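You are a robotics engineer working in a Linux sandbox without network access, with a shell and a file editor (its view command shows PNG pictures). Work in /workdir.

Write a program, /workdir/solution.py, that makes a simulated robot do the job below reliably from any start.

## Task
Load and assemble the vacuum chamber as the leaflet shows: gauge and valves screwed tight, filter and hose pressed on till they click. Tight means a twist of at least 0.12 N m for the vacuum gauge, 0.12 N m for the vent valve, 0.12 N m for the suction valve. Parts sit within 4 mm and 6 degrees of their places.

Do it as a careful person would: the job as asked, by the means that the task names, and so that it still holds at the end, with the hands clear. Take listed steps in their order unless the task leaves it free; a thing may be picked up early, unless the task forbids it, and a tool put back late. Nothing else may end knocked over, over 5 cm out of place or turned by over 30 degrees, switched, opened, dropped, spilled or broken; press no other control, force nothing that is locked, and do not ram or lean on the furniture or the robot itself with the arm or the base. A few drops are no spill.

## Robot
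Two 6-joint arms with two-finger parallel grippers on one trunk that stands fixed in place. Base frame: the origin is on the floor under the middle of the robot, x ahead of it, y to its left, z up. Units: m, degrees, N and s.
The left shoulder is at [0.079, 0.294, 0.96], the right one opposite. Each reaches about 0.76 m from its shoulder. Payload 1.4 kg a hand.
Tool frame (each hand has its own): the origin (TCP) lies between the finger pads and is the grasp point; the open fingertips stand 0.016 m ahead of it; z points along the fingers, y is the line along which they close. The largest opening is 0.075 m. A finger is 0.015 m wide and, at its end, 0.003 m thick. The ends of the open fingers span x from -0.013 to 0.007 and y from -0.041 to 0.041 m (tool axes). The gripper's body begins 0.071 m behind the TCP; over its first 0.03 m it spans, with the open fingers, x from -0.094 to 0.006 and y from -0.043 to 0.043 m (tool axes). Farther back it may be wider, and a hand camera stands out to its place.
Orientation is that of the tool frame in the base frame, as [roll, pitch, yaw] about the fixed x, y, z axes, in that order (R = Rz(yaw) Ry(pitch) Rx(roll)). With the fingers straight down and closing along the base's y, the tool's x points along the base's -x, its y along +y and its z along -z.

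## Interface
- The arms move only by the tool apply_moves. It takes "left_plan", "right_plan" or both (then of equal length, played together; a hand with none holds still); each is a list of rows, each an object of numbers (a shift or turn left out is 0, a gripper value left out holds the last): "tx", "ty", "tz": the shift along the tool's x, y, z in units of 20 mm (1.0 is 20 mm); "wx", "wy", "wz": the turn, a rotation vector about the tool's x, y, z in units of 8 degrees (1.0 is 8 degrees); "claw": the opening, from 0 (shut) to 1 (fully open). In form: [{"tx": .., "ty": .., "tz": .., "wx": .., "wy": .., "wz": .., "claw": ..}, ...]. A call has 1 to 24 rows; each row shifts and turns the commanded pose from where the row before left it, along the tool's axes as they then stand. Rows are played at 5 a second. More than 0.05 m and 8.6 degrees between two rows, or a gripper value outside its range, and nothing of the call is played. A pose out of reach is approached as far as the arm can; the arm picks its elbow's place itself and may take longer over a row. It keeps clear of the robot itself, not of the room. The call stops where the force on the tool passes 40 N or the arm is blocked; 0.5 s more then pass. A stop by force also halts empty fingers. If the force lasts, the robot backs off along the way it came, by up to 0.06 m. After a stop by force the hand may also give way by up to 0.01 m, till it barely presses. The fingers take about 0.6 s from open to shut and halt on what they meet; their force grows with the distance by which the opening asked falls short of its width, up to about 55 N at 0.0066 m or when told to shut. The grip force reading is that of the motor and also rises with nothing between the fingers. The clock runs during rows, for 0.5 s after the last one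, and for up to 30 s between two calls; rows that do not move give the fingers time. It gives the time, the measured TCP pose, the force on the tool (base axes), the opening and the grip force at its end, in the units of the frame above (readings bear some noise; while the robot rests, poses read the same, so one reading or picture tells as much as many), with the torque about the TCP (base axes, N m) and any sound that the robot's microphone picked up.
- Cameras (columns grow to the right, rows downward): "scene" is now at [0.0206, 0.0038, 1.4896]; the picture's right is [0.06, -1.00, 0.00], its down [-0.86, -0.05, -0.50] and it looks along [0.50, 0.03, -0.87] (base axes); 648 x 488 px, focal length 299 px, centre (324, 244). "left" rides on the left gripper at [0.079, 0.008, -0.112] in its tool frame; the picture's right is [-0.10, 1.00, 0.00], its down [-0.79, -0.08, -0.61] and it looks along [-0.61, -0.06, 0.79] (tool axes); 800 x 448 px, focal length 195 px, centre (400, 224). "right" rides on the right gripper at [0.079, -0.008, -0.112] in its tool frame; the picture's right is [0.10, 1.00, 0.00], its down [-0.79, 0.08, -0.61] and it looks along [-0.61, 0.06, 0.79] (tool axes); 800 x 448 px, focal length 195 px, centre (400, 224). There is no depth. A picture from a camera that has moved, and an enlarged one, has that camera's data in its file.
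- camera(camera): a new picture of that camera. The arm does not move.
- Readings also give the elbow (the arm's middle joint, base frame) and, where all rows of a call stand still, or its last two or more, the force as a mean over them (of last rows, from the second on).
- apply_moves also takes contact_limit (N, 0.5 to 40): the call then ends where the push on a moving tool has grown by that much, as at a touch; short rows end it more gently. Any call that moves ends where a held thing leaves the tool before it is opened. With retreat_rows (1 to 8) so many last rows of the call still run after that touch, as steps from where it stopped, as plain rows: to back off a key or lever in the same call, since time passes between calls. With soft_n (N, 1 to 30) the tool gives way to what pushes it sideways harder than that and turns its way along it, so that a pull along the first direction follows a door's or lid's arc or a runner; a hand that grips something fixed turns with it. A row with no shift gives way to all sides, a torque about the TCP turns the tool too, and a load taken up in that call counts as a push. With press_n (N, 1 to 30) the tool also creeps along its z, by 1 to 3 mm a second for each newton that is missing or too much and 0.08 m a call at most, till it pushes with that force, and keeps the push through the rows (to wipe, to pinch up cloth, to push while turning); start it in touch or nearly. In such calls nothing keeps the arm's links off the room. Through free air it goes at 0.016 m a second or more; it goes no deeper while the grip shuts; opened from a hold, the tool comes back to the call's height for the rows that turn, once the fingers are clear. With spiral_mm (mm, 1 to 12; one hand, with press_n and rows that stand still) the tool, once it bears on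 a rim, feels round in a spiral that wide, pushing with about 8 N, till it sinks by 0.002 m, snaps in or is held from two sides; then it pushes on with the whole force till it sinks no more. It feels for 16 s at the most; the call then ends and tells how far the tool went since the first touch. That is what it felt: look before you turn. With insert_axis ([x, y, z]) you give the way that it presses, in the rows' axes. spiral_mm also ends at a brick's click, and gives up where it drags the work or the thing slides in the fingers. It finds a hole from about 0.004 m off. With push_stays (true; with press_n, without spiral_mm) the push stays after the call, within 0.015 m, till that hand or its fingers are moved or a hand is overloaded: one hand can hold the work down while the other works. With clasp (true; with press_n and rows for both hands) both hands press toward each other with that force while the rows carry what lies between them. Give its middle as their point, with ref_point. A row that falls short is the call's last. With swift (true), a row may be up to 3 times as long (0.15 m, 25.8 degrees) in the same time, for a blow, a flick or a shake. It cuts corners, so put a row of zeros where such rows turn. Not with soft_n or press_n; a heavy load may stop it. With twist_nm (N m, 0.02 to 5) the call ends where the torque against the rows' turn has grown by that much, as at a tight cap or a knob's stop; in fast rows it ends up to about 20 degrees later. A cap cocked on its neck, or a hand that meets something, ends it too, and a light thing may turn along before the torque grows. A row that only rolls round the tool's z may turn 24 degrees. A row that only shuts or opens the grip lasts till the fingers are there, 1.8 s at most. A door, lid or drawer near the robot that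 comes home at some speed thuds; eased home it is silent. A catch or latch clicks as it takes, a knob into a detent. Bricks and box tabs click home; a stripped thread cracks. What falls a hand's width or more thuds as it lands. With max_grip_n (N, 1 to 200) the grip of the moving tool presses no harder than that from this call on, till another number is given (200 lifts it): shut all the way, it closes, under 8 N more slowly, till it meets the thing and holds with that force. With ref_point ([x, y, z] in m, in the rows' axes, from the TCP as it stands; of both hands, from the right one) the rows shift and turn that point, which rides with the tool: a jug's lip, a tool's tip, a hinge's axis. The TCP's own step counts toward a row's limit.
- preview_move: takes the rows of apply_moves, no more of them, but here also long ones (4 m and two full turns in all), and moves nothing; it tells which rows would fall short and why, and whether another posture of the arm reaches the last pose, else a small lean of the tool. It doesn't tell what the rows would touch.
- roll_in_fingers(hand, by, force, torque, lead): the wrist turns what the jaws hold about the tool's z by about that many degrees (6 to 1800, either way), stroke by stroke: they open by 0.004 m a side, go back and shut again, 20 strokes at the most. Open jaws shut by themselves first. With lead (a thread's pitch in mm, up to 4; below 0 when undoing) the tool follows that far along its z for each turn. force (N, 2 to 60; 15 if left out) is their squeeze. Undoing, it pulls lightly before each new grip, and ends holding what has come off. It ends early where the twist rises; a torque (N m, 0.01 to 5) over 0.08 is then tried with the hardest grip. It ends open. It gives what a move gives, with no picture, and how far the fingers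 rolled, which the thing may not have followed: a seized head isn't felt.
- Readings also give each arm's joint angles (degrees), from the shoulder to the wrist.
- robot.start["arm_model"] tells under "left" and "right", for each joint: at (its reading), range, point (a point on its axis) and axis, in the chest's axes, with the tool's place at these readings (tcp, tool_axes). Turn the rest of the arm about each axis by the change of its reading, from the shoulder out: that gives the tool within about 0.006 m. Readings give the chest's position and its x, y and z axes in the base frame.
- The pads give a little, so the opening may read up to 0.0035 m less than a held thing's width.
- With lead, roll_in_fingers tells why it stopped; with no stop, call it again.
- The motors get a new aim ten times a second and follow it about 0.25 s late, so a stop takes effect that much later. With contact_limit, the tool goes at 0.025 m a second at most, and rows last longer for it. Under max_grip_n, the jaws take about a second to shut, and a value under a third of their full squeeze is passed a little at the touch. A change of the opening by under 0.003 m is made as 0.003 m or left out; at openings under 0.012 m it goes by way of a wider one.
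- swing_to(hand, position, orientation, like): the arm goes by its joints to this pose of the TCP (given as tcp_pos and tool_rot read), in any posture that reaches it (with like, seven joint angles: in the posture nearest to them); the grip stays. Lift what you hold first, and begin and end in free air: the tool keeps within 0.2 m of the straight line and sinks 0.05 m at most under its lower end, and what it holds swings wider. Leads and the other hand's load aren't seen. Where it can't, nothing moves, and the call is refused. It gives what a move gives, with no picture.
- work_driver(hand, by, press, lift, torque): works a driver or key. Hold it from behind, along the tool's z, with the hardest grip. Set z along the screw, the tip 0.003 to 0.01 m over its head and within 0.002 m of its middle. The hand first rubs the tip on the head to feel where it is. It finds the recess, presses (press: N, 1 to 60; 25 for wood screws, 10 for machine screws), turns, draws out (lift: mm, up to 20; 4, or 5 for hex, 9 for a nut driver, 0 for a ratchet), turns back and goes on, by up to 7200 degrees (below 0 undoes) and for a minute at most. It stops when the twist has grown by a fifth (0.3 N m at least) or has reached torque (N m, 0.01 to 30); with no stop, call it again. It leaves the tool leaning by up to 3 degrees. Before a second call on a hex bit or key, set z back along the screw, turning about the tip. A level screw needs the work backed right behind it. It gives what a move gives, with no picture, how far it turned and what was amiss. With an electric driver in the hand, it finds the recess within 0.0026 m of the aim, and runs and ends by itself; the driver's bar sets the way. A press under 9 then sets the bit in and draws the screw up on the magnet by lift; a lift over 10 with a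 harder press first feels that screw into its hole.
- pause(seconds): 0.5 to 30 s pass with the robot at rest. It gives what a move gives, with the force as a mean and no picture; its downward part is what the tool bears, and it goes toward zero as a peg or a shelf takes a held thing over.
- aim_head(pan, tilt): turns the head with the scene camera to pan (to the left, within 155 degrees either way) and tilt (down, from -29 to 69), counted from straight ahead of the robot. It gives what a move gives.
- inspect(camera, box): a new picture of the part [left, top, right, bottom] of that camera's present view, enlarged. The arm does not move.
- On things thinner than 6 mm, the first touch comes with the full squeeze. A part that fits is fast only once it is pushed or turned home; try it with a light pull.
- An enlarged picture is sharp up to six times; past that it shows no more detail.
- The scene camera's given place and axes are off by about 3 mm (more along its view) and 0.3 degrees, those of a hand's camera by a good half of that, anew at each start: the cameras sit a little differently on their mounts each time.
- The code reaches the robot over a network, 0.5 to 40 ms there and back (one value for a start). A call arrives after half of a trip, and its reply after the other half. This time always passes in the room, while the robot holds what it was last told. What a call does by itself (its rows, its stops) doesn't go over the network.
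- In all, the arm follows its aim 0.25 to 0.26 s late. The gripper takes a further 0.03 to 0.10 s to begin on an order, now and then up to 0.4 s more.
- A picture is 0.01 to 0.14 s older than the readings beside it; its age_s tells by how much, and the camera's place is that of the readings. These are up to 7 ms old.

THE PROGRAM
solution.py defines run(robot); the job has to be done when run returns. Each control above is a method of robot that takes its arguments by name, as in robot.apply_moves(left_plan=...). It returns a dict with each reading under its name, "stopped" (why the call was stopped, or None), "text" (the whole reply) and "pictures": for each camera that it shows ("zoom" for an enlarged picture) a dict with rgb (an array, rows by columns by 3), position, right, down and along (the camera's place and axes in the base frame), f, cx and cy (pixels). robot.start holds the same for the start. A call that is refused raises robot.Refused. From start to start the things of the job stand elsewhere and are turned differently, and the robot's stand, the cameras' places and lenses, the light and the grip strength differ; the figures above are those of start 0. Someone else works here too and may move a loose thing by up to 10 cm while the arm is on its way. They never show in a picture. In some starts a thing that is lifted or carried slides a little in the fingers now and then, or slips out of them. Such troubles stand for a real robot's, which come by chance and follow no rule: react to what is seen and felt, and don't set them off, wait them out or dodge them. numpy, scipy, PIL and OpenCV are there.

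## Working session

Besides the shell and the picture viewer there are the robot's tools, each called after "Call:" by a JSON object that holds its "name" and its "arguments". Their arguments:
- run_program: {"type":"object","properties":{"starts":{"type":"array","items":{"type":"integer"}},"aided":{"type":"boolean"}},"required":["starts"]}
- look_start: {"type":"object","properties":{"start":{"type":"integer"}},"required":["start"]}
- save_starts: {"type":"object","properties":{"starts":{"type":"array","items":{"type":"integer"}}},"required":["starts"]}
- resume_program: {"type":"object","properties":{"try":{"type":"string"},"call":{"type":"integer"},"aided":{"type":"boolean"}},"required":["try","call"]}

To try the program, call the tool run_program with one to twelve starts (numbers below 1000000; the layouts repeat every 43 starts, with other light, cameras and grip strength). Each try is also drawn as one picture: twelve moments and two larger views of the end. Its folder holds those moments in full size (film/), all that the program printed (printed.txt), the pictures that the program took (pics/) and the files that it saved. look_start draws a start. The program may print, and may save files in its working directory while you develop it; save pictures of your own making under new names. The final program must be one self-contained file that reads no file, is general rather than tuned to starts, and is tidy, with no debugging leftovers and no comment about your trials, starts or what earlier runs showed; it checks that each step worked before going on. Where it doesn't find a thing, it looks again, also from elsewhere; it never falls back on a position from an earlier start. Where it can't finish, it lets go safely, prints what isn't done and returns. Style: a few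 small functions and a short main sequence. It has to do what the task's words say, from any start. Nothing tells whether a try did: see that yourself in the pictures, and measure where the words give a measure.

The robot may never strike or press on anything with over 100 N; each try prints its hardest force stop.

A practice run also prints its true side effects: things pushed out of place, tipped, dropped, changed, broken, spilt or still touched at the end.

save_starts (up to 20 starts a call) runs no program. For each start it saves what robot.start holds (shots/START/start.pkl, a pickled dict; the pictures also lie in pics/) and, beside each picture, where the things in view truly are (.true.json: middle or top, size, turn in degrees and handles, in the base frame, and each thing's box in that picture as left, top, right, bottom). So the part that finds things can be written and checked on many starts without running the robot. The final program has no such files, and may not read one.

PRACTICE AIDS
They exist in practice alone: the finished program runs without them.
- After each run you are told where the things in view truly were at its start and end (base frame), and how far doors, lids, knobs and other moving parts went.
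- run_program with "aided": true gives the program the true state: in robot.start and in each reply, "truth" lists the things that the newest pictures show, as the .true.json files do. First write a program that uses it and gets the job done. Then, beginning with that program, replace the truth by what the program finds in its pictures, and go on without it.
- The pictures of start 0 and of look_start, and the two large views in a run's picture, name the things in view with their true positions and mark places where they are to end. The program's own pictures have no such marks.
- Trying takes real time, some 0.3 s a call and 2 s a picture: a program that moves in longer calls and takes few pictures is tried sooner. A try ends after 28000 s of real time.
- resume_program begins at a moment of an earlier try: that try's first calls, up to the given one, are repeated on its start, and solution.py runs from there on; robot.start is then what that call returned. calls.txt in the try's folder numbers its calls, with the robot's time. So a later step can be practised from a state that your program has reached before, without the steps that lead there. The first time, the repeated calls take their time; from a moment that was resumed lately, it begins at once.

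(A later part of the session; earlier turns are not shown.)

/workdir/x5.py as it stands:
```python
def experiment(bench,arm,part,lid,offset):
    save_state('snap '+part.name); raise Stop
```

Call:
{"name": "run_program", "arguments": {"starts": [0,4,9,11,12,16], "aided": true}}

```text
start 0: the program ran to its end; ended at 704 s after 310 calls; force stops 0; side effects: none; picture: runs/026_start0/film.png
truly, at the start (base frame, m): chamber pot middle [0.442, 0.027, 0.782], turned -92.0 degrees; cup carrier middle [0.348, 0.217, 0.774], turned 102.0 degrees; silicone cup middle [0.383, 0.438, 0.769], turned 147.0 degrees; silicone cup middle [0.309, -0.06, 0.769], turned 124.0 degrees; rim gasket middle [0.567, 0.249, 0.747], turned -91.0 degrees; chamber lid middle [0.377, -0.215, 0.76], turned 85.0 degrees; vacuum gauge middle [0.621, 0.072, 0.764], turned -149.0 degrees; vent valve middle [0.636, -0.146, 0.75], turned -26.0 degrees; suction valve middle [0.614, -0.382, 0.756], turned -19.0 degrees; air filter middle [0.519, -0.394, 0.749], turned 116.0 degrees; hose coupler middle [0.433, 0.371, 0.757], turned 164.0 degrees; vacuum hose middle [0.551, 0.272, 0.758]; fittings holder middle [0.564, -0.257, 0.752], turned -92.0 degrees
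truly, at the end (base frame, m): chamber pot middle [0.443, 0.027, 0.782], turned -92.0 degrees; cup carrier middle [0.442, 0.028, 0.78], turned 91.0 degrees; silicone cup middle [0.311, -0.074, 0.769], turned 10.0 degrees; silicone cup middle [0.309, -0.072, 0.815], turned 119.0 degrees; rim gasket middle [0.567, 0.249, 0.747], turned -91.0 degrees; chamber lid middle [0.377, -0.215, 0.76], turned 85.0 degrees; vacuum gauge middle [0.621, 0.072, 0.764], turned -149.0 degrees; vent valve middle [0.636, -0.146, 0.75], turned -26.0 degrees; suction valve middle [0.616, -0.383, 0.752], turned -111.0 degrees; air filter middle [0.519, -0.394, 0.749], turned 116.0 degrees; hose coupler middle [0.423, 0.375, 0.751], turned -9.0 degrees; glue bottle middle [0.0, -0.92, 0.987], turned -80.0 degrees
the pot is not where it was
the left arm finds no free way
a pose is out of the right arm's reach
the left hand was stopped
the second cup is not where it was
the second cup is not where it was
the second cup is not where it was
the second cup is not where it was
the second cup is not where it was
the second cup is not where it was
the second cup is not where it was
too many mishaps; not done: second cup, gasket, lid, gauge, suction valve, vent valve, filter, coupler

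start 4: the program ran to its end; ended at 453 s after 261 calls; force stops 0; side effects: none; picture: runs/026_start4/film.png
truly, at the start (base frame, m): chamber pot middle [0.382, 0.069, 0.782], turned -90.0 degrees; cup carrier middle [0.328, 0.263, 0.774], turned -79.0 degrees; silicone cup middle [0.277, 0.427, 0.769], turned -133.0 degrees; silicone cup middle [0.254, 0.037, 0.769], turned 107.0 degrees; rim gasket middle [0.524, 0.311, 0.747], turned -89.0 degrees; chamber lid middle [0.362, -0.164, 0.76], turned -93.0 degrees; vacuum gauge middle [0.56, -0.333, 0.764], turned 44.0 degrees; vent valve middle [0.586, -0.044, 0.75], turned -18.0 degrees; suction valve middle [0.598, -0.14, 0.75], turned 50.0 degrees; air filter middle [0.584, -0.205, 0.749], turned 95.0 degrees; hose coupler middle [0.405, 0.435, 0.763], turned -90.0 degrees; fittings holder middle [0.507, -0.174, 0.752], turned -88.0 degrees; vacuum hose middle [0.649, 0.395, 0.754]
truly, at the end (base frame, m): chamber pot middle [0.382, 0.069, 0.782], turned -90.0 degrees; cup carrier middle [0.383, 0.067, 0.78], turned -92.0 degrees; silicone cup middle [0.277, 0.427, 0.769], turned -133.0 degrees; silicone cup middle [0.254, 0.037, 0.769], turned 107.0 degrees; rim gasket middle [0.524, 0.311, 0.747], turned -89.0 degrees; chamber lid middle [0.362, -0.164, 0.76], turned -93.0 degrees; vacuum gauge middle [0.56, -0.333, 0.764], turned 44.0 degrees; vent valve middle [0.586, -0.044, 0.75], turned -18.0 degrees; suction valve middle [0.598, -0.14, 0.75], turned 50.0 degrees; air filter middle [0.584, -0.205, 0.749], turned 95.0 degrees; hose coupler middle [0.405, 0.435, 0.763], turned -90.0 degrees; glue bottle middle [-0.05, -0.87, 0.987], turned -80.0 degrees
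the pot is not where it was
a pose is out of the left arm's reach
a pose is out of the left arm's reach
a pose is out of the left arm's reach
a pose is out of the left arm's reach
a pose is out of the left arm's reach
a pose is out of the left arm's reach
too many mishaps; not done: carrier, first cup, second cup, gasket, lid, gauge, suction valve, vent valve, filter, coupler

start 9: the program ran to its end; ended at 486 s after 231 calls; force stops 0; side effects: none; picture: runs/026_start9/film.png
truly, at the start (base frame, m): chamber pot middle [0.449, 0.041, 0.782], turned 86.0 degrees; cup carrier middle [0.31, 0.232, 0.774], turned -82.0 degrees; silicone cup middle [0.27, 0.058, 0.769], turned -74.0 degrees; silicone cup middle [0.297, -0.043, 0.769], turned 158.0 degrees; rim gasket middle [0.506, 0.255, 0.747], turned -88.0 degrees; chamber lid middle [0.293, -0.225, 0.76], turned -133.0 degrees; vacuum gauge middle [0.516, -0.347, 0.764], turned -177.0 degrees; vent valve middle [0.584, -0.124, 0.75], turned -30.0 degrees; suction valve middle [0.475, -0.198, 0.75], turned -115.0 degrees; air filter middle [0.457, -0.403, 0.749], turned 112.0 degrees; hose coupler middle [0.283, 0.384, 0.751], turned 40.0 degrees; vacuum hose middle [0.496, 0.292, 0.764]; fittings holder middle [0.545, -0.227, 0.752], turned -80.0 degrees
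truly, at the end (base frame, m): chamber pot middle [0.449, 0.041, 0.782], turned 86.0 degrees; cup carrier middle [0.295, 0.239, 0.774], turned -86.0 degrees; silicone cup middle [0.27, 0.058, 0.769], turned -74.0 degrees; silicone cup middle [0.297, -0.043, 0.769], turned 158.0 degrees; rim gasket middle [0.506, 0.255, 0.747], turned -88.0 degrees; chamber lid middle [0.293, -0.225, 0.76], turned -133.0 degrees; vacuum gauge middle [0.516, -0.347, 0.764], turned -177.0 degrees; vent valve middle [0.584, -0.124, 0.75], turned -30.0 degrees; suction valve middle [0.475, -0.198, 0.75], turned -115.0 degrees; air filter middle [0.457, -0.403, 0.749], turned 112.0 degrees; hose coupler middle [0.283, 0.384, 0.751], turned 40.0 degrees; glue bottle middle [-0.05, -0.92, 0.987], turned -80.0 degrees
a pose is out of the left arm's reach
a pose is out of the left arm's reach
the pot is not where it was
a pose is out of the left arm's reach
a pose is out of the left arm's reach
a pose is out of the left arm's reach
a pose is out of the left arm's reach
too many mishaps; not done: carrier, first cup, second cup, gasket, lid, gauge, suction valve, vent valve, filter, coupler

start 11: the program ran to its end; ended at 439 s after 197 calls; force stops 0; side effects: none; picture: runs/026_start11/film.png
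truly, at the start (base frame, m): chamber pot middle [0.445, 0.068, 0.782], turned -87.0 degrees; cup carrier middle [0.323, 0.301, 0.774], turned -94.0 degrees; silicone cup middle [0.313, 0.146, 0.769], turned 56.0 degrees; silicone cup middle [0.272, -0.001, 0.769], turned -115.0 degrees; rim gasket middle [0.517, 0.303, 0.747], turned -84.0 degrees; chamber lid middle [0.362, -0.166, 0.76], turned -89.0 degrees; vacuum gauge middle [0.59, -0.118, 0.764], turned 87.0 degrees; vent valve middle [0.569, -0.255, 0.752], turned -14.0 degrees; suction valve middle [0.5, -0.14, 0.768], turned 121.0 degrees; air filter middle [0.386, -0.295, 0.749], turned 66.0 degrees; hose coupler middle [0.242, 0.428, 0.751], turned -171.0 degrees; vacuum hose middle [0.502, 0.362, 0.76]; fittings holder middle [0.52, -0.175, 0.752], turned -90.0 degrees; vacuum pump middle [0.692, 0.304, 0.809], turned -87.0 degrees
truly, at the end (base frame, m): chamber pot middle [0.445, 0.068, 0.782], turned -86.0 degrees; cup carrier middle [0.446, 0.068, 0.78], turned -88.0 degrees; silicone cup middle [0.313, 0.146, 0.769], turned 56.0 degrees; silicone cup middle [0.272, -0.001, 0.769], turned -115.0 degrees; rim gasket middle [0.517, 0.303, 0.747], turned -84.0 degrees; chamber lid middle [0.362, -0.166, 0.76], turned -89.0 degrees; vacuum gauge middle [0.59, -0.118, 0.764], turned 87.0 degrees; vent valve middle [0.569, -0.255, 0.752], turned -14.0 degrees; suction valve middle [0.5, -0.14, 0.768], turned 121.0 degrees; air filter middle [0.386, -0.295, 0.749], turned 66.0 degrees; hose coupler middle [0.242, 0.428, 0.751], turned -171.0 degrees; twine middle [0.15, -0.89, 0.935], turned -90.0 degrees; glue bottle middle [-0.05, -0.87, 0.987], turned -80.0 degrees; vacuum hose middle [0.502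, 0.362, 0.76]
the pot is not where it was
the carrier is not where it was
the carrier is not where it was
the carrier is not where it was
the carrier is not where it was
the carrier is not where it was
the carrier is not where it was
too many mishaps; not done: carrier, first cup, second cup, gasket, lid, gauge, suction valve, vent valve, filter, coupler

start 12: the program ran to its end; ended at 429 s after 226 calls; force stops 0; side effects: none; picture: runs/026_start12/film.png
truly, at the start (base frame, m): chamber pot middle [0.452, 0.119, 0.782], turned -95.0 degrees; cup carrier middle [0.372, 0.365, 0.774], turned -86.0 degrees; silicone cup middle [0.264, 0.233, 0.769], turned -144.0 degrees; silicone cup middle [0.301, 0.015, 0.769], turned 162.0 degrees; rim gasket middle [0.59, 0.376, 0.747], turned -88.0 degrees; chamber lid middle [0.39, -0.126, 0.76], turned -90.0 degrees; vacuum gauge middle [0.602, 0.126, 0.764], turned -43.0 degrees; vent valve middle [0.451, -0.271, 0.75], turned -139.0 degrees; suction valve middle [0.536, -0.309, 0.752], turned -102.0 degrees; air filter middle [0.591, -0.249, 0.749], turned -106.0 degrees; hose coupler middle [0.433, 0.612, 0.751], turned -166.0 degrees; vacuum hose middle [0.525, 0.447, 0.756]; fittings holder middle [0.535, -0.149, 0.752], turned -89.0 degrees
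truly, at the end (base frame, m): chamber pot middle [0.452, 0.119, 0.782], turned -95.0 degrees; cup carrier middle [0.346, 0.367, 0.774], turned -86.0 degrees; silicone cup middle [0.264, 0.233, 0.769], turned -144.0 degrees; silicone cup middle [0.301, 0.015, 0.769], turned 162.0 degrees; rim gasket middle [0.59, 0.376, 0.747], turned -88.0 degrees; chamber lid middle [0.39, -0.126, 0.76], turned -90.0 degrees; vacuum gauge middle [0.602, 0.126, 0.764], turned -43.0 degrees; vent valve middle [0.451, -0.271, 0.75], turned -139.0 degrees; suction valve middle [0.536, -0.309, 0.752], turned -102.0 degrees; air filter middle [0.591, -0.249, 0.749], turned -106.0 degrees; hose coupler middle [0.433, 0.612, 0.751], turned -166.0 degrees; twine middle [0.2, -0.84, 0.935], turned -90.0 degrees; glue bottle middle [0.0, -0.82, 0.987], turned -80.0 degrees; vacuum hose middle [0.525, 0.447, 0.756]; pot lid middle [0.0, -0.96, 0.959], turned -90.0 degrees; bead pot middle [0.0, -0.96, 0.931], turned -90.0 degrees
a pose is out of the left arm's reach
a pose is out of the left arm's reach
a pose is out of the left arm's reach
a pose is out of the left arm's reach
a pose is out of the left arm's reach
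a pose is out of the left arm's reach
a pose is out of the left arm's reach
too many mishaps; not done: carrier, first cup, second cup, gasket, lid, gauge, suction valve, vent valve, filter, coupler

start 16: the program did not end by itself; ended at 348 s after 156 calls; force stops 2, the hardest at 40 N; side effects: none; picture: runs/026_start16/film.png
truly, at the start (base frame, m): chamber pot middle [0.381, -0.004, 0.782], turned -93.0 degrees; cup carrier middle [0.289, 0.184, 0.774], turned 3.0 degrees; silicone cup middle [0.221, 0.04, 0.769], turned -52.0 degrees; silicone cup middle [0.218, -0.106, 0.769], turned -98.0 degrees; rim gasket middle [0.47, 0.19, 0.747], turned -90.0 degrees; chamber lid middle [0.293, -0.26, 0.76], turned 13.0 degrees; vacuum gauge middle [0.385, -0.428, 0.764], turned -8.0 degrees; vent valve middle [0.497, -0.417, 0.766], turned -161.0 degrees; suction valve middle [0.509, -0.221, 0.764], turned -21.0 degrees; air filter middle [0.535, -0.128, 0.749], turned -161.0 degrees; hose coupler middle [0.337, 0.371, 0.753], turned 84.0 degrees; fittings holder middle [0.474, -0.295, 0.752], turned -87.0 degrees; vacuum hose middle [0.578, 0.277, 0.753]; vacuum pump middle [0.673, 0.123, 0.809], turned -98.0 degrees; leaflet middle [0.673, -0.222, 0.873], turned -92.0 degrees
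truly, at the end (base frame, m): chamber pot middle [0.382, -0.004, 0.782], turned -94.0 degrees; cup carrier middle [0.384, -0.004, 0.78], turned 87.0 degrees; silicone cup middle [0.221, 0.04, 0.769], turned -52.0 degrees; silicone cup middle [0.218, -0.106, 0.769], turned -98.0 degrees; rim gasket middle [0.47, 0.19, 0.747], turned -90.0 degrees; chamber lid middle [0.293, -0.26, 0.76], turned 13.0 degrees; vacuum gauge middle [0.385, -0.428, 0.764], turned -8.0 degrees; vent valve middle [0.497, -0.417, 0.766], turned -161.0 degrees; suction valve middle [0.509, -0.221, 0.764], turned -21.0 degrees; air filter middle [0.535, -0.128, 0.749], turned -161.0 degrees; hose coupler middle [0.337, 0.371, 0.753], turned 84.0 degrees
the pot is not where it was
the pot is not where it was
```

```bash
cd /workdir; cut -c1-210 runs/026_start4/out.txt | head -34; echo; cut -c1-210 runs/026_start12/out.txt | sed -n 4,14p; echo; cut -c1-210 runs/026_start16/out.txt | tail -22
```

```text
[12 6s] < survey carr 3 gask 5 pump ? leaf ? firs 5 seco 2 lid 1 pot 3 hold 1 gaug 1 suct 6 vent 4 filt 3 coup 5
[21 46s] < calibrate left (array([-0.5,  0.4, -0. , -2.1, -2.6,  2.3]), array([-0.8,  0. ,  5.1]))
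[30 62s] < calibrate right (array([ 0.4, -0. ,  0.2,  1. , -0.3, -4.1]), array([4.5, 1.4, 1.7]))
[30 62s] STATE 30 carrier
[30 62s] > approach carrier
[32 65s]  < inspect_part left carrier ('f0032_part_carrier.jpg [0.72]', '[-5.3 -2.   0.2] tilt 0/0')
[32 65s] < approach carrier left [323. 261. 796.] pitch -0 yaw 41 cost 0.3 open 39 hold [ 0.  0. 57.] -> left [378.  68. 803.] pitch 0 yaw 32
[32 65s] > pick
[34 70s]  < inspect_part left carrier ('f0034_part_carrier.jpg [0.71]', '[-5.7 -2.4  0.2] tilt 0/0')
[38 75s]  < inspect_load left ('f0038_load_carrier.jpg [0.7]', '[-5.1 -2.4  1.1] tilt 1/0', 'w 15.2')
[38 75s] > line_up left pot
[40 77s]  < inspect_load left ('f0040_load_carrier.jpg [0.7]', '[-2.7 -3.3  0.9] tilt 0/1', 'w 15.2')
[41 77s]  < inspect_chamber left pot ('f0041_base_pot.jpg [0.67]', '[-0.5 -2.3  2.7] tilt 0/0', 'yaw -88.3/-90.0', 'rel [ -1.   -4.4 131.7]')
[44 85s]  < inspect_load left ('f0044_load_carrier.jpg [0.69]', '[-3.1 -3.4  0.5] tilt 0/1', 'w 15.2')
[45 85s]  < inspect_chamber left pot ('f0045_base_pot.jpg [0.49]', '[-0.2 -1.2 -0.1] tilt 1/0', 'yaw -88.3/-90.0', 'rel [ 0.7 -0.2 94.1]')
[48 92s]  < inspect_load left ('f0048_load_carrier.jpg [0.66]', '[-2.9 -3.1  0.8] tilt 1/2', 'w 15.2')
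[49 92s]  < inspect_chamber left pot ('f0049_base_pot.jpg [0.51]', '[ 0.1 -1.2 -3.2] tilt 1/0', 'yaw -88.3/-90.0', 'rel [-0.6  1.4 93.5]')
[54 102s]  < inspect_chamber left pot ('f0054_base_pot.jpg [0.45]', '[ 0.3 -1.2 -3.1] tilt 1/0', 'yaw -88.3/-90.0', None)
[55 102s] < sits left carrier pot (False, 'f0055_sits_carrier.jpg [0.53]', '[-3.  -3.8 -0.9] tilt 0/0', array([-1.9,  3.2,  4.8]))
[55 102s] > approach carrier
[57 104s]  < inspect_part left carrier ('f0057_part_carrier.jpg [0.57]', '[-2.9 -2.5 -0.5] tilt 0/0')
[57 104s] < approach carrier left [380.  68. 802.] pitch -0 yaw 31 cost 0.3 open 39 hold [ 0.  0. 57.] -> left [382.  68. 797.] pitch 1 yaw 32
[57 104s] > pick
[59 108s]  < inspect_part left carrier ('f0059_part_carrier.jpg [0.56]', '[-3.9 -2.7  0. ] tilt 0/0')
[63 113s]  < inspect_load left ('f0063_load_carrier.jpg [0.51]', '[-4.3 -2.8  2.1] tilt 0/0', 'w 14.8')
[63 113s] > line_up left pot
[65 115s]  < inspect_load left ('f0065_load_carrier.jpg [0.69]', '[-2.3 -2.7  1.1] tilt 2/1', 'w 14.8')
[66 115s]  < inspect_chamber left pot ('f0066_base_pot.jpg [0.45]', '[-1.6  1.2 -2.8] tilt 1/0', 'yaw -88.3/-90.0', 'rel [ -1.4  -2.8 121.5]')
[70 125s]  < inspect_load left ('f0070_load_carrier.jpg [0.65]', '[-3.1 -3.1  0.8] tilt 1/2', 'w 14.8')
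[71 125s]  < inspect_chamber left pot ('f0071_base_pot.jpg [0.5]', '[ 0.4 -1.3 -2.4] tilt 2/0', 'yaw -88.3/-90.0', 'rel [-2.8  0.3 89.7]')
[75 136s]  < inspect_load left ('f0075_load_carrier.jpg [0.65]', '[-2.4 -3.1  0.3] tilt 2/3', 'w 14.8')
[76 136s]  < inspect_chamber left pot ('f0076_base_pot.jpg [0.46]', '[ 0.8 -0.6 -4.5] tilt 2/0', 'yaw -88.3/-90.0', 'rel [ 0.2  2.2 93.3]')
[80 147s]  < inspect_load left ('f0080_load_carrier.jpg [0.64]', '[-2.7 -2.   0.8] tilt 2/3', 'w 14.8')
[81 147s]  < inspect_chamber left pot ('f0081_base_pot.jpg [0.43]', '[ 1.5  0.4 -6.8] tilt 3/0', 'yaw -88.3/-90.0', 'rel [ 0.1  3.  93.1]')

[30 64s] STATE 30 carrier
[30 64s] > approach carrier
[32 67s]  < inspect_part left carrier ('f0032_part_carrier.jpg [0.71]', '[-3.4  0.1 -0. ] tilt 0/0')
[32 67s] < approach carrier left [369. 365. 796.] pitch -0 yaw 4 cost 0.3 open 39 hold [ 0.  0. 57.] -> left [449. 118. 803.] pitch 0 yaw -4
[32 67s] > pick
[34 71s]  < inspect_part left carrier ('f0034_part_carrier.jpg [0.71]', '[-3.5  0.1 -0.1] tilt 1/0')
[38 76s]  < inspect_load left ('f0038_load_carrier.jpg [0.65]', '[-3.2 -0.1 -0.1] tilt 0/0', 'w 15.0')
[38 76s] > line_up left pot
[38 76s]  TROUBLE in line_up a pose is out of the left arm's reach
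[38 76s] > clear_hands
[39 78s]  > put_back left

[89 182s] > approach carrier
[92 216s]  < inspect_part left carrier ('f0092_part_carrier.jpg [0.68]', '[5.4 2.2 5. ] tilt 0/0')
[92 216s] < approach carrier left [291. 188. 801.] pitch -0 yaw -132 cost 0.3 open 39 hold [ 0.  0. 57.] -> left [382.  -2. 803.] pitch 0 yaw -48
[92 216s] > pick
[95 225s]  < inspect_part left carrier ('f0095_part_carrier.jpg [0.7]', '[5.4 2.8 5.1] tilt 1/0')
[99 230s]  < inspect_load left ('f0099_load_carrier.jpg [0.69]', '[4.8 2.5 5.3] tilt 1/0', 'w 14.9')
[99 230s] > line_up left pot
[101 234s]  < inspect_load left ('f0101_load_carrier.jpg [0.7]', '[2.5 0.5 4.4] tilt 0/0', 'w 14.9')
[102 234s]  < inspect_chamber left pot ('f0102_base_pot.jpg [0.33]', '[ 4.9 -2.5  3.2] tilt 0/0', 'yaw -93.3/-93.0', 'rel [ -4.4  -4.5 132.7]')
[108 252s]  < inspect_load left ('f0108_load_carrier.jpg [0.67]', '[3.4 1.  5.4] tilt 0/0', 'w 14.9')
[109 252s]  < inspect_chamber left pot ('f0109_base_pot.jpg [0.41]', '[ 3.7 -3.3  1.3] tilt 0/0', 'yaw -93.3/-93.0', 'rel [-0.4  2.  94.6]')
[114 266s]  < inspect_load left ('f0114_load_carrier.jpg [0.68]', '[3.7 0.4 5.6] tilt 0/0', 'w 14.9')
[115 266s]  < inspect_chamber left pot ('f0115_base_pot.jpg [0.55]', '[ 5.  -3.4 -1.7] tilt 0/0', 'yaw -93.3/-93.0', 'rel [-1.  -1.  93.8]')
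[122 288s]  < inspect_load left ('f0122_load_carrier.jpg [0.65]', '[2.3 1.  5.5] tilt 1/1', 'w 14.9')
[123 288s]  < inspect_chamber left pot ('f0123_base_pot.jpg [0.31]', '[ 1.7 -4.1 -4.2] tilt 1/0', 'yaw -93.3/-93.0', 'rel [-1.4  4.5 96.2]')
[130 309s]  < inspect_load left ('f0130_load_carrier.jpg [0.66]', '[ 2.5 -1.2  5. ] tilt 3/3', 'w 14.9')
[131 309s]  < inspect_chamber left pot ('f0131_base_pot.jpg [0.32]', '[ 1.4 -6.5 -8.3] tilt 1/0', 'yaw -93.3/-93.0', 'rel [-0.5  3.6 98.9]')
[142 338s]   TROUBLE in inspect_chamber the pot is not where it was
[142 338s]  < inspect_chamber left pot ('f0142_base_pot.jpg [0.14]', '[ 0.6 -6.6 -8.4] tilt 1/0', 'yaw -93.3/-93.0', None)
[142 338s]  TROUBLE in sits the pot is not where it was
[142 338s] < sits left carrier pot (None, 'f0142_sits_carrier.jpg [0.13]', '[-1.2  1.9  0.9] tilt 4/0', array([-12. ,  -5.6,  11.8]))
[142 338s] > clear_hands
```

```bash
cd /workdir; wc -l src/*.py hooks.py x5.py; cat src/a_base.py src/c_shapes.py
```

```text
  179 src/a_base.py
  182 src/c_shapes.py
  151 src/d_fit.py
   54 src/dev.py
   78 src/e_parts.py
  145 src/f_arm.py
  228 src/g_plan.py
  302 src/h_find.py
  179 src/i_job.py
  157 src/j_steps.py
   65 src/k_main.py
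  101 hooks.py
    2 x5.py
 1823 total
"""Loads and assembles the vacuum chamber as its leaflet shows."""
import math
from copy import copy
from functools import lru_cache
from itertools import accumulate, product, takewhile

import cv2
import numpy as np
from scipy import ndimage
from scipy.optimize import least_squares
from scipy.spatial import ConvexHull, Delaunay, KDTree
from scipy.spatial.transform import Rotation

UP = np.array([0.0, 0.0, 1.0])
SIDE = {'left': 1.0, 'right': -1.0}


class Trouble(Exception):
    """A step did not work."""


# ---------------------------------------------------------------- geometry

def unit(v):
    v = np.asarray(v, float)
    return v / (np.linalg.norm(v, axis=-1, keepdims=True) + 1e-12)


def length(v):
    return math.hypot(*v)


def flat(v):
    return np.array([v[0], v[1], 0.0])


def heading(degrees):
    return np.array([np.cos(np.radians(degrees)), np.sin(np.radians(degrees)), 0.0])


def bearing(v):
    return float(np.degrees(np.arctan2(v[1], v[0])))


def wrap(degrees, period=360.0):
    return (degrees + period / 2) % period - period / 2


def angle(a, b):
    return float(np.degrees(np.arccos(np.clip(unit(a) @ unit(b), -1, 1))))


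def rot(vector):
    return cv2.Rodrigues(np.array(vector, float))[0]


def turn(axis, degrees):
    return rot(np.multiply(axis, np.radians(degrees) / math.hypot(*axis)))


def rotvec(R):
    return Rotation.from_matrix(R).as_rotvec()


def align(a, b):
    """The shortest turn that takes direction a to direction b."""
    axis = np.cross(unit(a), unit(b))
    return turn(axis if length(axis) > 1e-9 else np.cross(a, [0.6, 0.8, 0.1]), angle(a, b))


def frame(R=None, p=(0, 0, 0)):
    T = np.eye(4)
    T[:3, :3] = np.eye(3) if R is None else R
    T[:3, 3] = p
    return T


def inv(T):
    return frame(T[:3, :3].T, -T[:3, :3].T @ T[:3, 3])


def carry(T, points):
    return np.asarray(points) @ T[:3, :3].T + T[:3, 3]


def shifted(T, by):
    return frame(T[:3, :3], T[:3, 3] + by)


def spun(T, degrees):
    """The pose T turned about its own z."""
    return T @ frame(turn(UP, degrees))


def at(x, y, z=0.0):
    return frame(p=np.array([x, y, z]) / 1000)


def blend(A, B, t):
    return frame(A[:3, :3] @ rot(t * rotvec(A[:3, :3].T @ B[:3, :3])), A[:3, 3] + t * (B[:3, 3] - A[:3, 3]))


def gap(A, B):
    """Distance (m) and angle (degrees) between two poses."""
    return length(A[:3, 3] - B[:3, 3]), np.degrees(length(rotvec(A[:3, :3].T @ B[:3, :3])))


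def between(poses, metres, degrees):
    """These poses, with so many put in that no step is longer than given."""
    filled = poses[:1]
    for a, b in zip(poses, poses[1:]):
        n = max(1, int(np.ceil((np.array(gap(a, b)) / (metres, degrees)).max())))
        filled += [blend(a, b, k / n) for k in range(1, n + 1)]
    return filled


def tool_down(p, yaw=0.0, pitch=0.0):
    """Fingers down; at yaw 0 the hand camera is toward the robot, and pitch lowers it."""
    return frame(turn(UP, yaw) @ turn([0, 1, 0], 180 - pitch), p)


# ---------------------------------------------------------------- kinematics

JOINT_AXES = np.array([[0, 0, 1], [0, 1, 0], [0, 1, 0], [0, 1, 0], [-1, 0, 0], [0, 0, -1]], float)
JOINT_POINTS = np.array([[0, 0, -0.0409], [0.02, 0, 0], [0.02, 0, 0.264], [0.265, 0, 0.324],
                         [0.265, 0, 0.25], [0.265, 0, 0.2147]])
JOINT_ZERO = np.array([0, 0, 90, 90, 90, 0.0])
JOINT_RANGE = np.array([[-148, 148], [-88, 118], [2, 175], [-88, 88], [2, 178], [-118, 118.0]])
TWISTS = np.array([np.r_[np.c_[np.cross(np.eye(3), axis), np.cross(point, axis)], np.zeros((1, 4))] for axis, point in zip(JOINT_AXES, JOINT_POINTS)])
TOOL_AT_ZERO = tool_down([0.221, 0, 0.0837])
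WRIST_IN_TOOL = np.array([-0.044, 0.0, -0.1663])


def shoulder(hand):
    return np.array([0.06, 0.3 * SIDE[hand], 0.96])


def mirrored(hand, q):
    """Joint angles as the right arm counts them."""
    return np.array([-q[0], q[1], q[2], q[3], 180 - q[4], -q[5]]) if hand == 'left' else np.array(q, float)


def chain(hand, q):
    """Tool pose, joint points and joint axes at the angles q (counted as for the right arm)."""
    angles = np.radians(q - JOINT_ZERO)[:, None, None]
    steps = np.eye(4) + np.sin(angles) * TWISTS + (1 - np.cos(angles)) * (TWISTS @ TWISTS)
    links = np.array(list(accumulate(steps, np.matmul, initial=frame(p=shoulder(hand)))))[1:]
    points, axes = (np.einsum('kij,kj->ki', links[:, :3, :3], x) for x in (JOINT_POINTS, JOINT_AXES))
    return links[-1] @ TOOL_AT_ZERO, points + links[:, :3, 3], axes


def leverage(hand, q, point=(0, 0, 0)):
    """The torque on each joint of a newton of weight at this point of the tool."""
    T, points, axes = chain(hand, q)
    levers = carry(T, point) - points
    return levers[:, 0] * axes[:, 1] - levers[:, 1] * axes[:, 0]


def solve_arm(hand, T):
    """Joint angles for a tool pose, or None if it is too far."""
    wrist = carry(T, WRIST_IN_TOOL) - shoulder(hand)
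    swing = bearing(wrist)
    R = turn(UP, -swing) @ T[:3, :3]
    z = R[:, 2]
    pitch = np.arctan2(-z[0], -z[2])
    side = -np.degrees(np.arcsin(np.clip(z[1], -1, 1)))
    rest = (turn([0, 1, 0], np.degrees(pitch)) @ turn([-1, 0, 0], side)).T @ R @ turn([0, 1, 0], 180)
    x, h = np.hypot(*wrist[:2]) - 0.02 + 0.074 * np.sin(pitch), wrist[2] + 0.074 * np.cos(pitch)
    upper, fore, reach = 0.264, np.hypot(0.245, 0.06), np.hypot(x, h)
    if not abs(upper - fore) + 0.01 < reach < upper + fore - 0.002:
        return None
    lift = np.degrees(np.arctan2(x, h) - np.arccos((upper ** 2 + reach ** 2 - fore ** 2) / (2 * upper * reach)))
    elbow = np.degrees(np.arccos((reach ** 2 - upper ** 2 - fore ** 2) / (2 * upper * fore)) + np.arctan2(0.06, 0.245))
    return np.array([swing, lift, elbow, np.degrees(pitch) - lift - elbow + 180, 90 + side, -bearing(rest[:, 0])])


def joint_room(q):
    """Degrees that the tightest joint has left."""
    return -99.0 if q is None else float(np.minimum(q - JOINT_RANGE[:, 0], JOINT_RANGE[:, 1] - q).min())
# ---------------------------------------------------------------- shapes

# Log brightness, red against green and yellow against blue, each compared with the grey bench: mean and spread.
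COLOURS = {
    'grey': ((0, 0, 0), None),
    'black': ((-0.65, 0, -0.03), (0.3, 0.08, 0.11)),
    'white': ((0.75, 0, 0), (0.27, 0.08, 0.1)),
    'brass': ((-0.2, 0.3, 0.85), (0.7, 0.14, 0.27)),
    'tan': ((0.14, 0.25, 0.47), (0.35, 0.07, 0.13)),
    'wood': ((0.45, 0.1, 0.27), (0.3, 0.1, 0.12)),
    'red': ((0, 1.0, 0.55), (0.6, 0.33, 0.22)),
    'blue': ((0, -0.37, -0.85), (0.6, 0.2, 0.35)),
    'green': ((0, -0.75, 0.18), (0.6, 0.28, 0.18)),
    'purple': ((-0.1, 0.35, -0.55), (0.7, 0.18, 0.24)),
}


def ring_points(radius, z, n, phase=0.0):
    a = np.radians(phase) + np.arange(n) * 2 * np.pi / n
    return np.c_[radius * np.cos(a), radius * np.sin(a), np.full(n, z)]


def planes(corners):
    return np.unique(ConvexHull(corners).equations.round(7), axis=0).astype(np.float32)


def segment(a, b, spacing):
    n = max(1, int(length(b - a) / spacing))
    return np.c_[a + np.outer((np.arange(n) + 0.5) / n, b - a), np.tile(unit(b - a), (n, 1))]


class Solid:
    """A convex piece of one colour, with its corners in metres."""
    place = np.eye(4)

    def __init__(self, colour, corners):
        self.colour, self.corners = colour, np.array(corners, float)
        self.planes, self.bore = planes(self.corners), None

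    def moved(self, T):
        solid = copy(self)
        solid.corners, solid.place = carry(T, self.corners), T @ self.place
        solid.planes, solid.bore = [None if faces is None else np.float32(faces @ inv(T)) for faces in (self.planes, self.bore)]
        return solid

    def edges(self, eye, spacing):
        """Points on the edges and the edges' directions."""
        on = np.abs(self.corners @ self.planes[:, :3].T + self.planes[:, 3]) < 1e-5
        pairs = zip(*np.nonzero(np.triu(on.astype(int) @ on.T >= 2, 1)))
        return [segment(self.corners[i], self.corners[j], spacing) for i, j in pairs]

    def distance(self, points):
        outside = (self.planes[:, :3] @ points.T + self.planes[:, 3:]).max(0)
        return outside if self.bore is None else np.maximum(outside, -(self.bore[:, :3] @ points.T + self.bore[:, 3:]).max(0))

    def skin(self, spacing):
        """Points all over the surface."""
        points = []
        for corners in self.corners[ConvexHull(self.corners).simplices]:
            n = int(np.ptp(corners, axis=0).max() / spacing) + 1
            points.append(np.array([(i, j, n - i - j) for i in range(n + 1) for j in range(n + 1 - i)]) @ corners / n)
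        points = np.vstack([self.corners, *points])
        first = np.unique((points / spacing).round(), axis=0, return_index=True)[1]
        return points[np.union1d(first, np.arange(len(self.corners)))]


class Round(Solid):
    """A cylinder, cone or tube along z. Heights, radii and bores are in millimetres, each one number or one for each end."""

    def __init__(self, colour, z, radius, bore=None, place=np.eye(4)):
        self.place, n = place, 48 if np.max(radius) > 50 else 20
        self.ends, *inner = [np.c_[z, np.broadcast_to(r, 2)] / 1000 for r in (radius, bore) if r is not None]
        self.rings = np.vstack([self.ends, *inner])
        hull = lambda ends: carry(place, np.vstack([ring_points(r * (1 + 3.3 / n ** 2), h, n) for h, r in ends]))
        super().__init__(colour, hull(self.ends))
        if inner:
            self.bore = planes(hull(inner[0]))
            self.bore = self.bore[np.abs(self.bore[:, :3] @ place[:3, 2]) < 0.99]

    def edges(self, eye, spacing):
        found = []
        for z, r in self.rings:
            n = max(12, int(2 * np.pi * r / spacing))
            found.append(np.c_[ring_points(r, z, n), ring_points(1, 0, n, 90)])
        (z0, r0), (z1, r1) = self.ends
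        eye = carry(inv(self.place), eye)
        cosine = (r0 + (r1 - r0) * (eye[2] - z0) / (z1 - z0)) / (np.hypot(*eye[:2]) + 1e-9)
        for side in (-1, 1) if abs(cosine) < 1 else ():
            out = heading(bearing(eye) + side * np.degrees(np.arccos(cosine)))
            found.append(segment(out * r0 + UP * z0, out * r1 + UP * z1, spacing))
        return [np.c_[carry(self.place, e[:, :3]), e[:, 3:] @ self.place[:3, :3].T] for e in found]


def box(colour, x, y, z):
    return Solid(colour, np.array(list(product(x, y, z))) / 1000)


def hexagon(colour, z0, z1, flats, phase=0.0):
    return Solid(colour, np.vstack([ring_points(flats / 3 ** 0.5, z, 6, phase) for z in (z0, z1)]) / 1000)


def span(faces, eye, rays, shrink):
    """Where rays enter and leave a convex piece, and through which faces."""
    toward = rays @ faces[:, :3].T
    t = -(faces[:, :3] @ eye + faces[:, 3] + np.float32(shrink)) / np.where(toward == 0, np.float32(1e-12), toward)
    enter, leave = np.where(toward < 0, t, -9), np.where(toward >= 0, t, 9)
    return enter.max(1), leave.min(1), enter.argmax(1), leave.argmin(1)


def spread(tilt=0.0, yaw=0.0, sideways=0.0, height=0.0):
    """Uncertainty of a pose, from degrees and millimetres."""
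    return np.r_[np.radians([tilt, tilt, yaw]), np.array([sideways, sideways, height]) / 1000]


class Body:
    """Something with a pose: a thing made of solids, or a camera."""

    def __init__(self, T, solids=()):
        self.T, self.pivot = T, np.zeros(3)
        if solids:
            self.shape(solids)

    def shape(self, solids):
        self.solids, self.corners = solids, np.vstack([s.corners for s in solids])
        self.pivot = (self.corners.min(0) + self.corners.max(0)) / 2
        self.radius = np.linalg.norm(self.corners - self.pivot, axis=1).max()

    @property
    def p(self):
        return self.T[:3, 3]

    @property
    def axis(self):
        return self.T[:3, 2]

    @property
    def middle(self):
        return carry(self.T, self.pivot)

    @property
    def hull(self):
        return carry(self.T, self.corners)

    def nudge(self, twist):
        R, middle = rot(twist[:3]), self.middle
        self.T = frame(R, middle + twist[3:] - R @ middle) @ self.T

    def distance(self, points):
        local = carry(inv(self.T), points)
        return np.min([solid.distance(local) for solid in self.solids], axis=0)

    def hit(self, eye, rays, shrink=0.0):
        """Distance, colour and surface normal of what each ray from the eye meets first."""
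        eye, rays = np.float32(carry(inv(self.T), eye)), np.float32(rays @ self.T[:3, :3])
        depth, colour, normal = np.full(len(rays), 9.0), np.zeros((len(rays), 3)), np.zeros((len(rays), 3))
        if not (np.linalg.norm(np.cross(rays, self.pivot - eye), axis=1) < self.radius + 0.002).any():
            return depth, colour, normal
        for solid in self.solids:
            t, out, face, _ = span(solid.planes, eye, rays, shrink)
            facing = solid.planes[face, :3]
            if solid.bore is not None:
                a, b, _, face = span(solid.bore, eye, rays, -shrink)
                hollow = (a < t) & (t < b)
                t, facing = np.where(hollow, b, t), np.where(hollow[:, None], -solid.bore[face, :3], facing)
            first = (t > 0) & (t < out) & (t < depth)
            depth[first], colour[first], normal[first] = t[first], COLOURS[solid.colour][0], facing[first]
        return depth, colour, normal


class Cloud:
    """Points that stand for a thin, bent thing."""
    middle, radius = np.zeros(3), np.inf

    def __init__(self, points):
        self.points = np.reshape(points, (-1, 3))
        self.tree = KDTree(self.points)

    def distance(self, points):
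        distances = points[:, 2] - self.points[:, 2].max(initial=0)
        low = distances < 0.06
        distances[low] = self.tree.query(points[low], distance_upper_bound=0.1)[0]
        return distances
```

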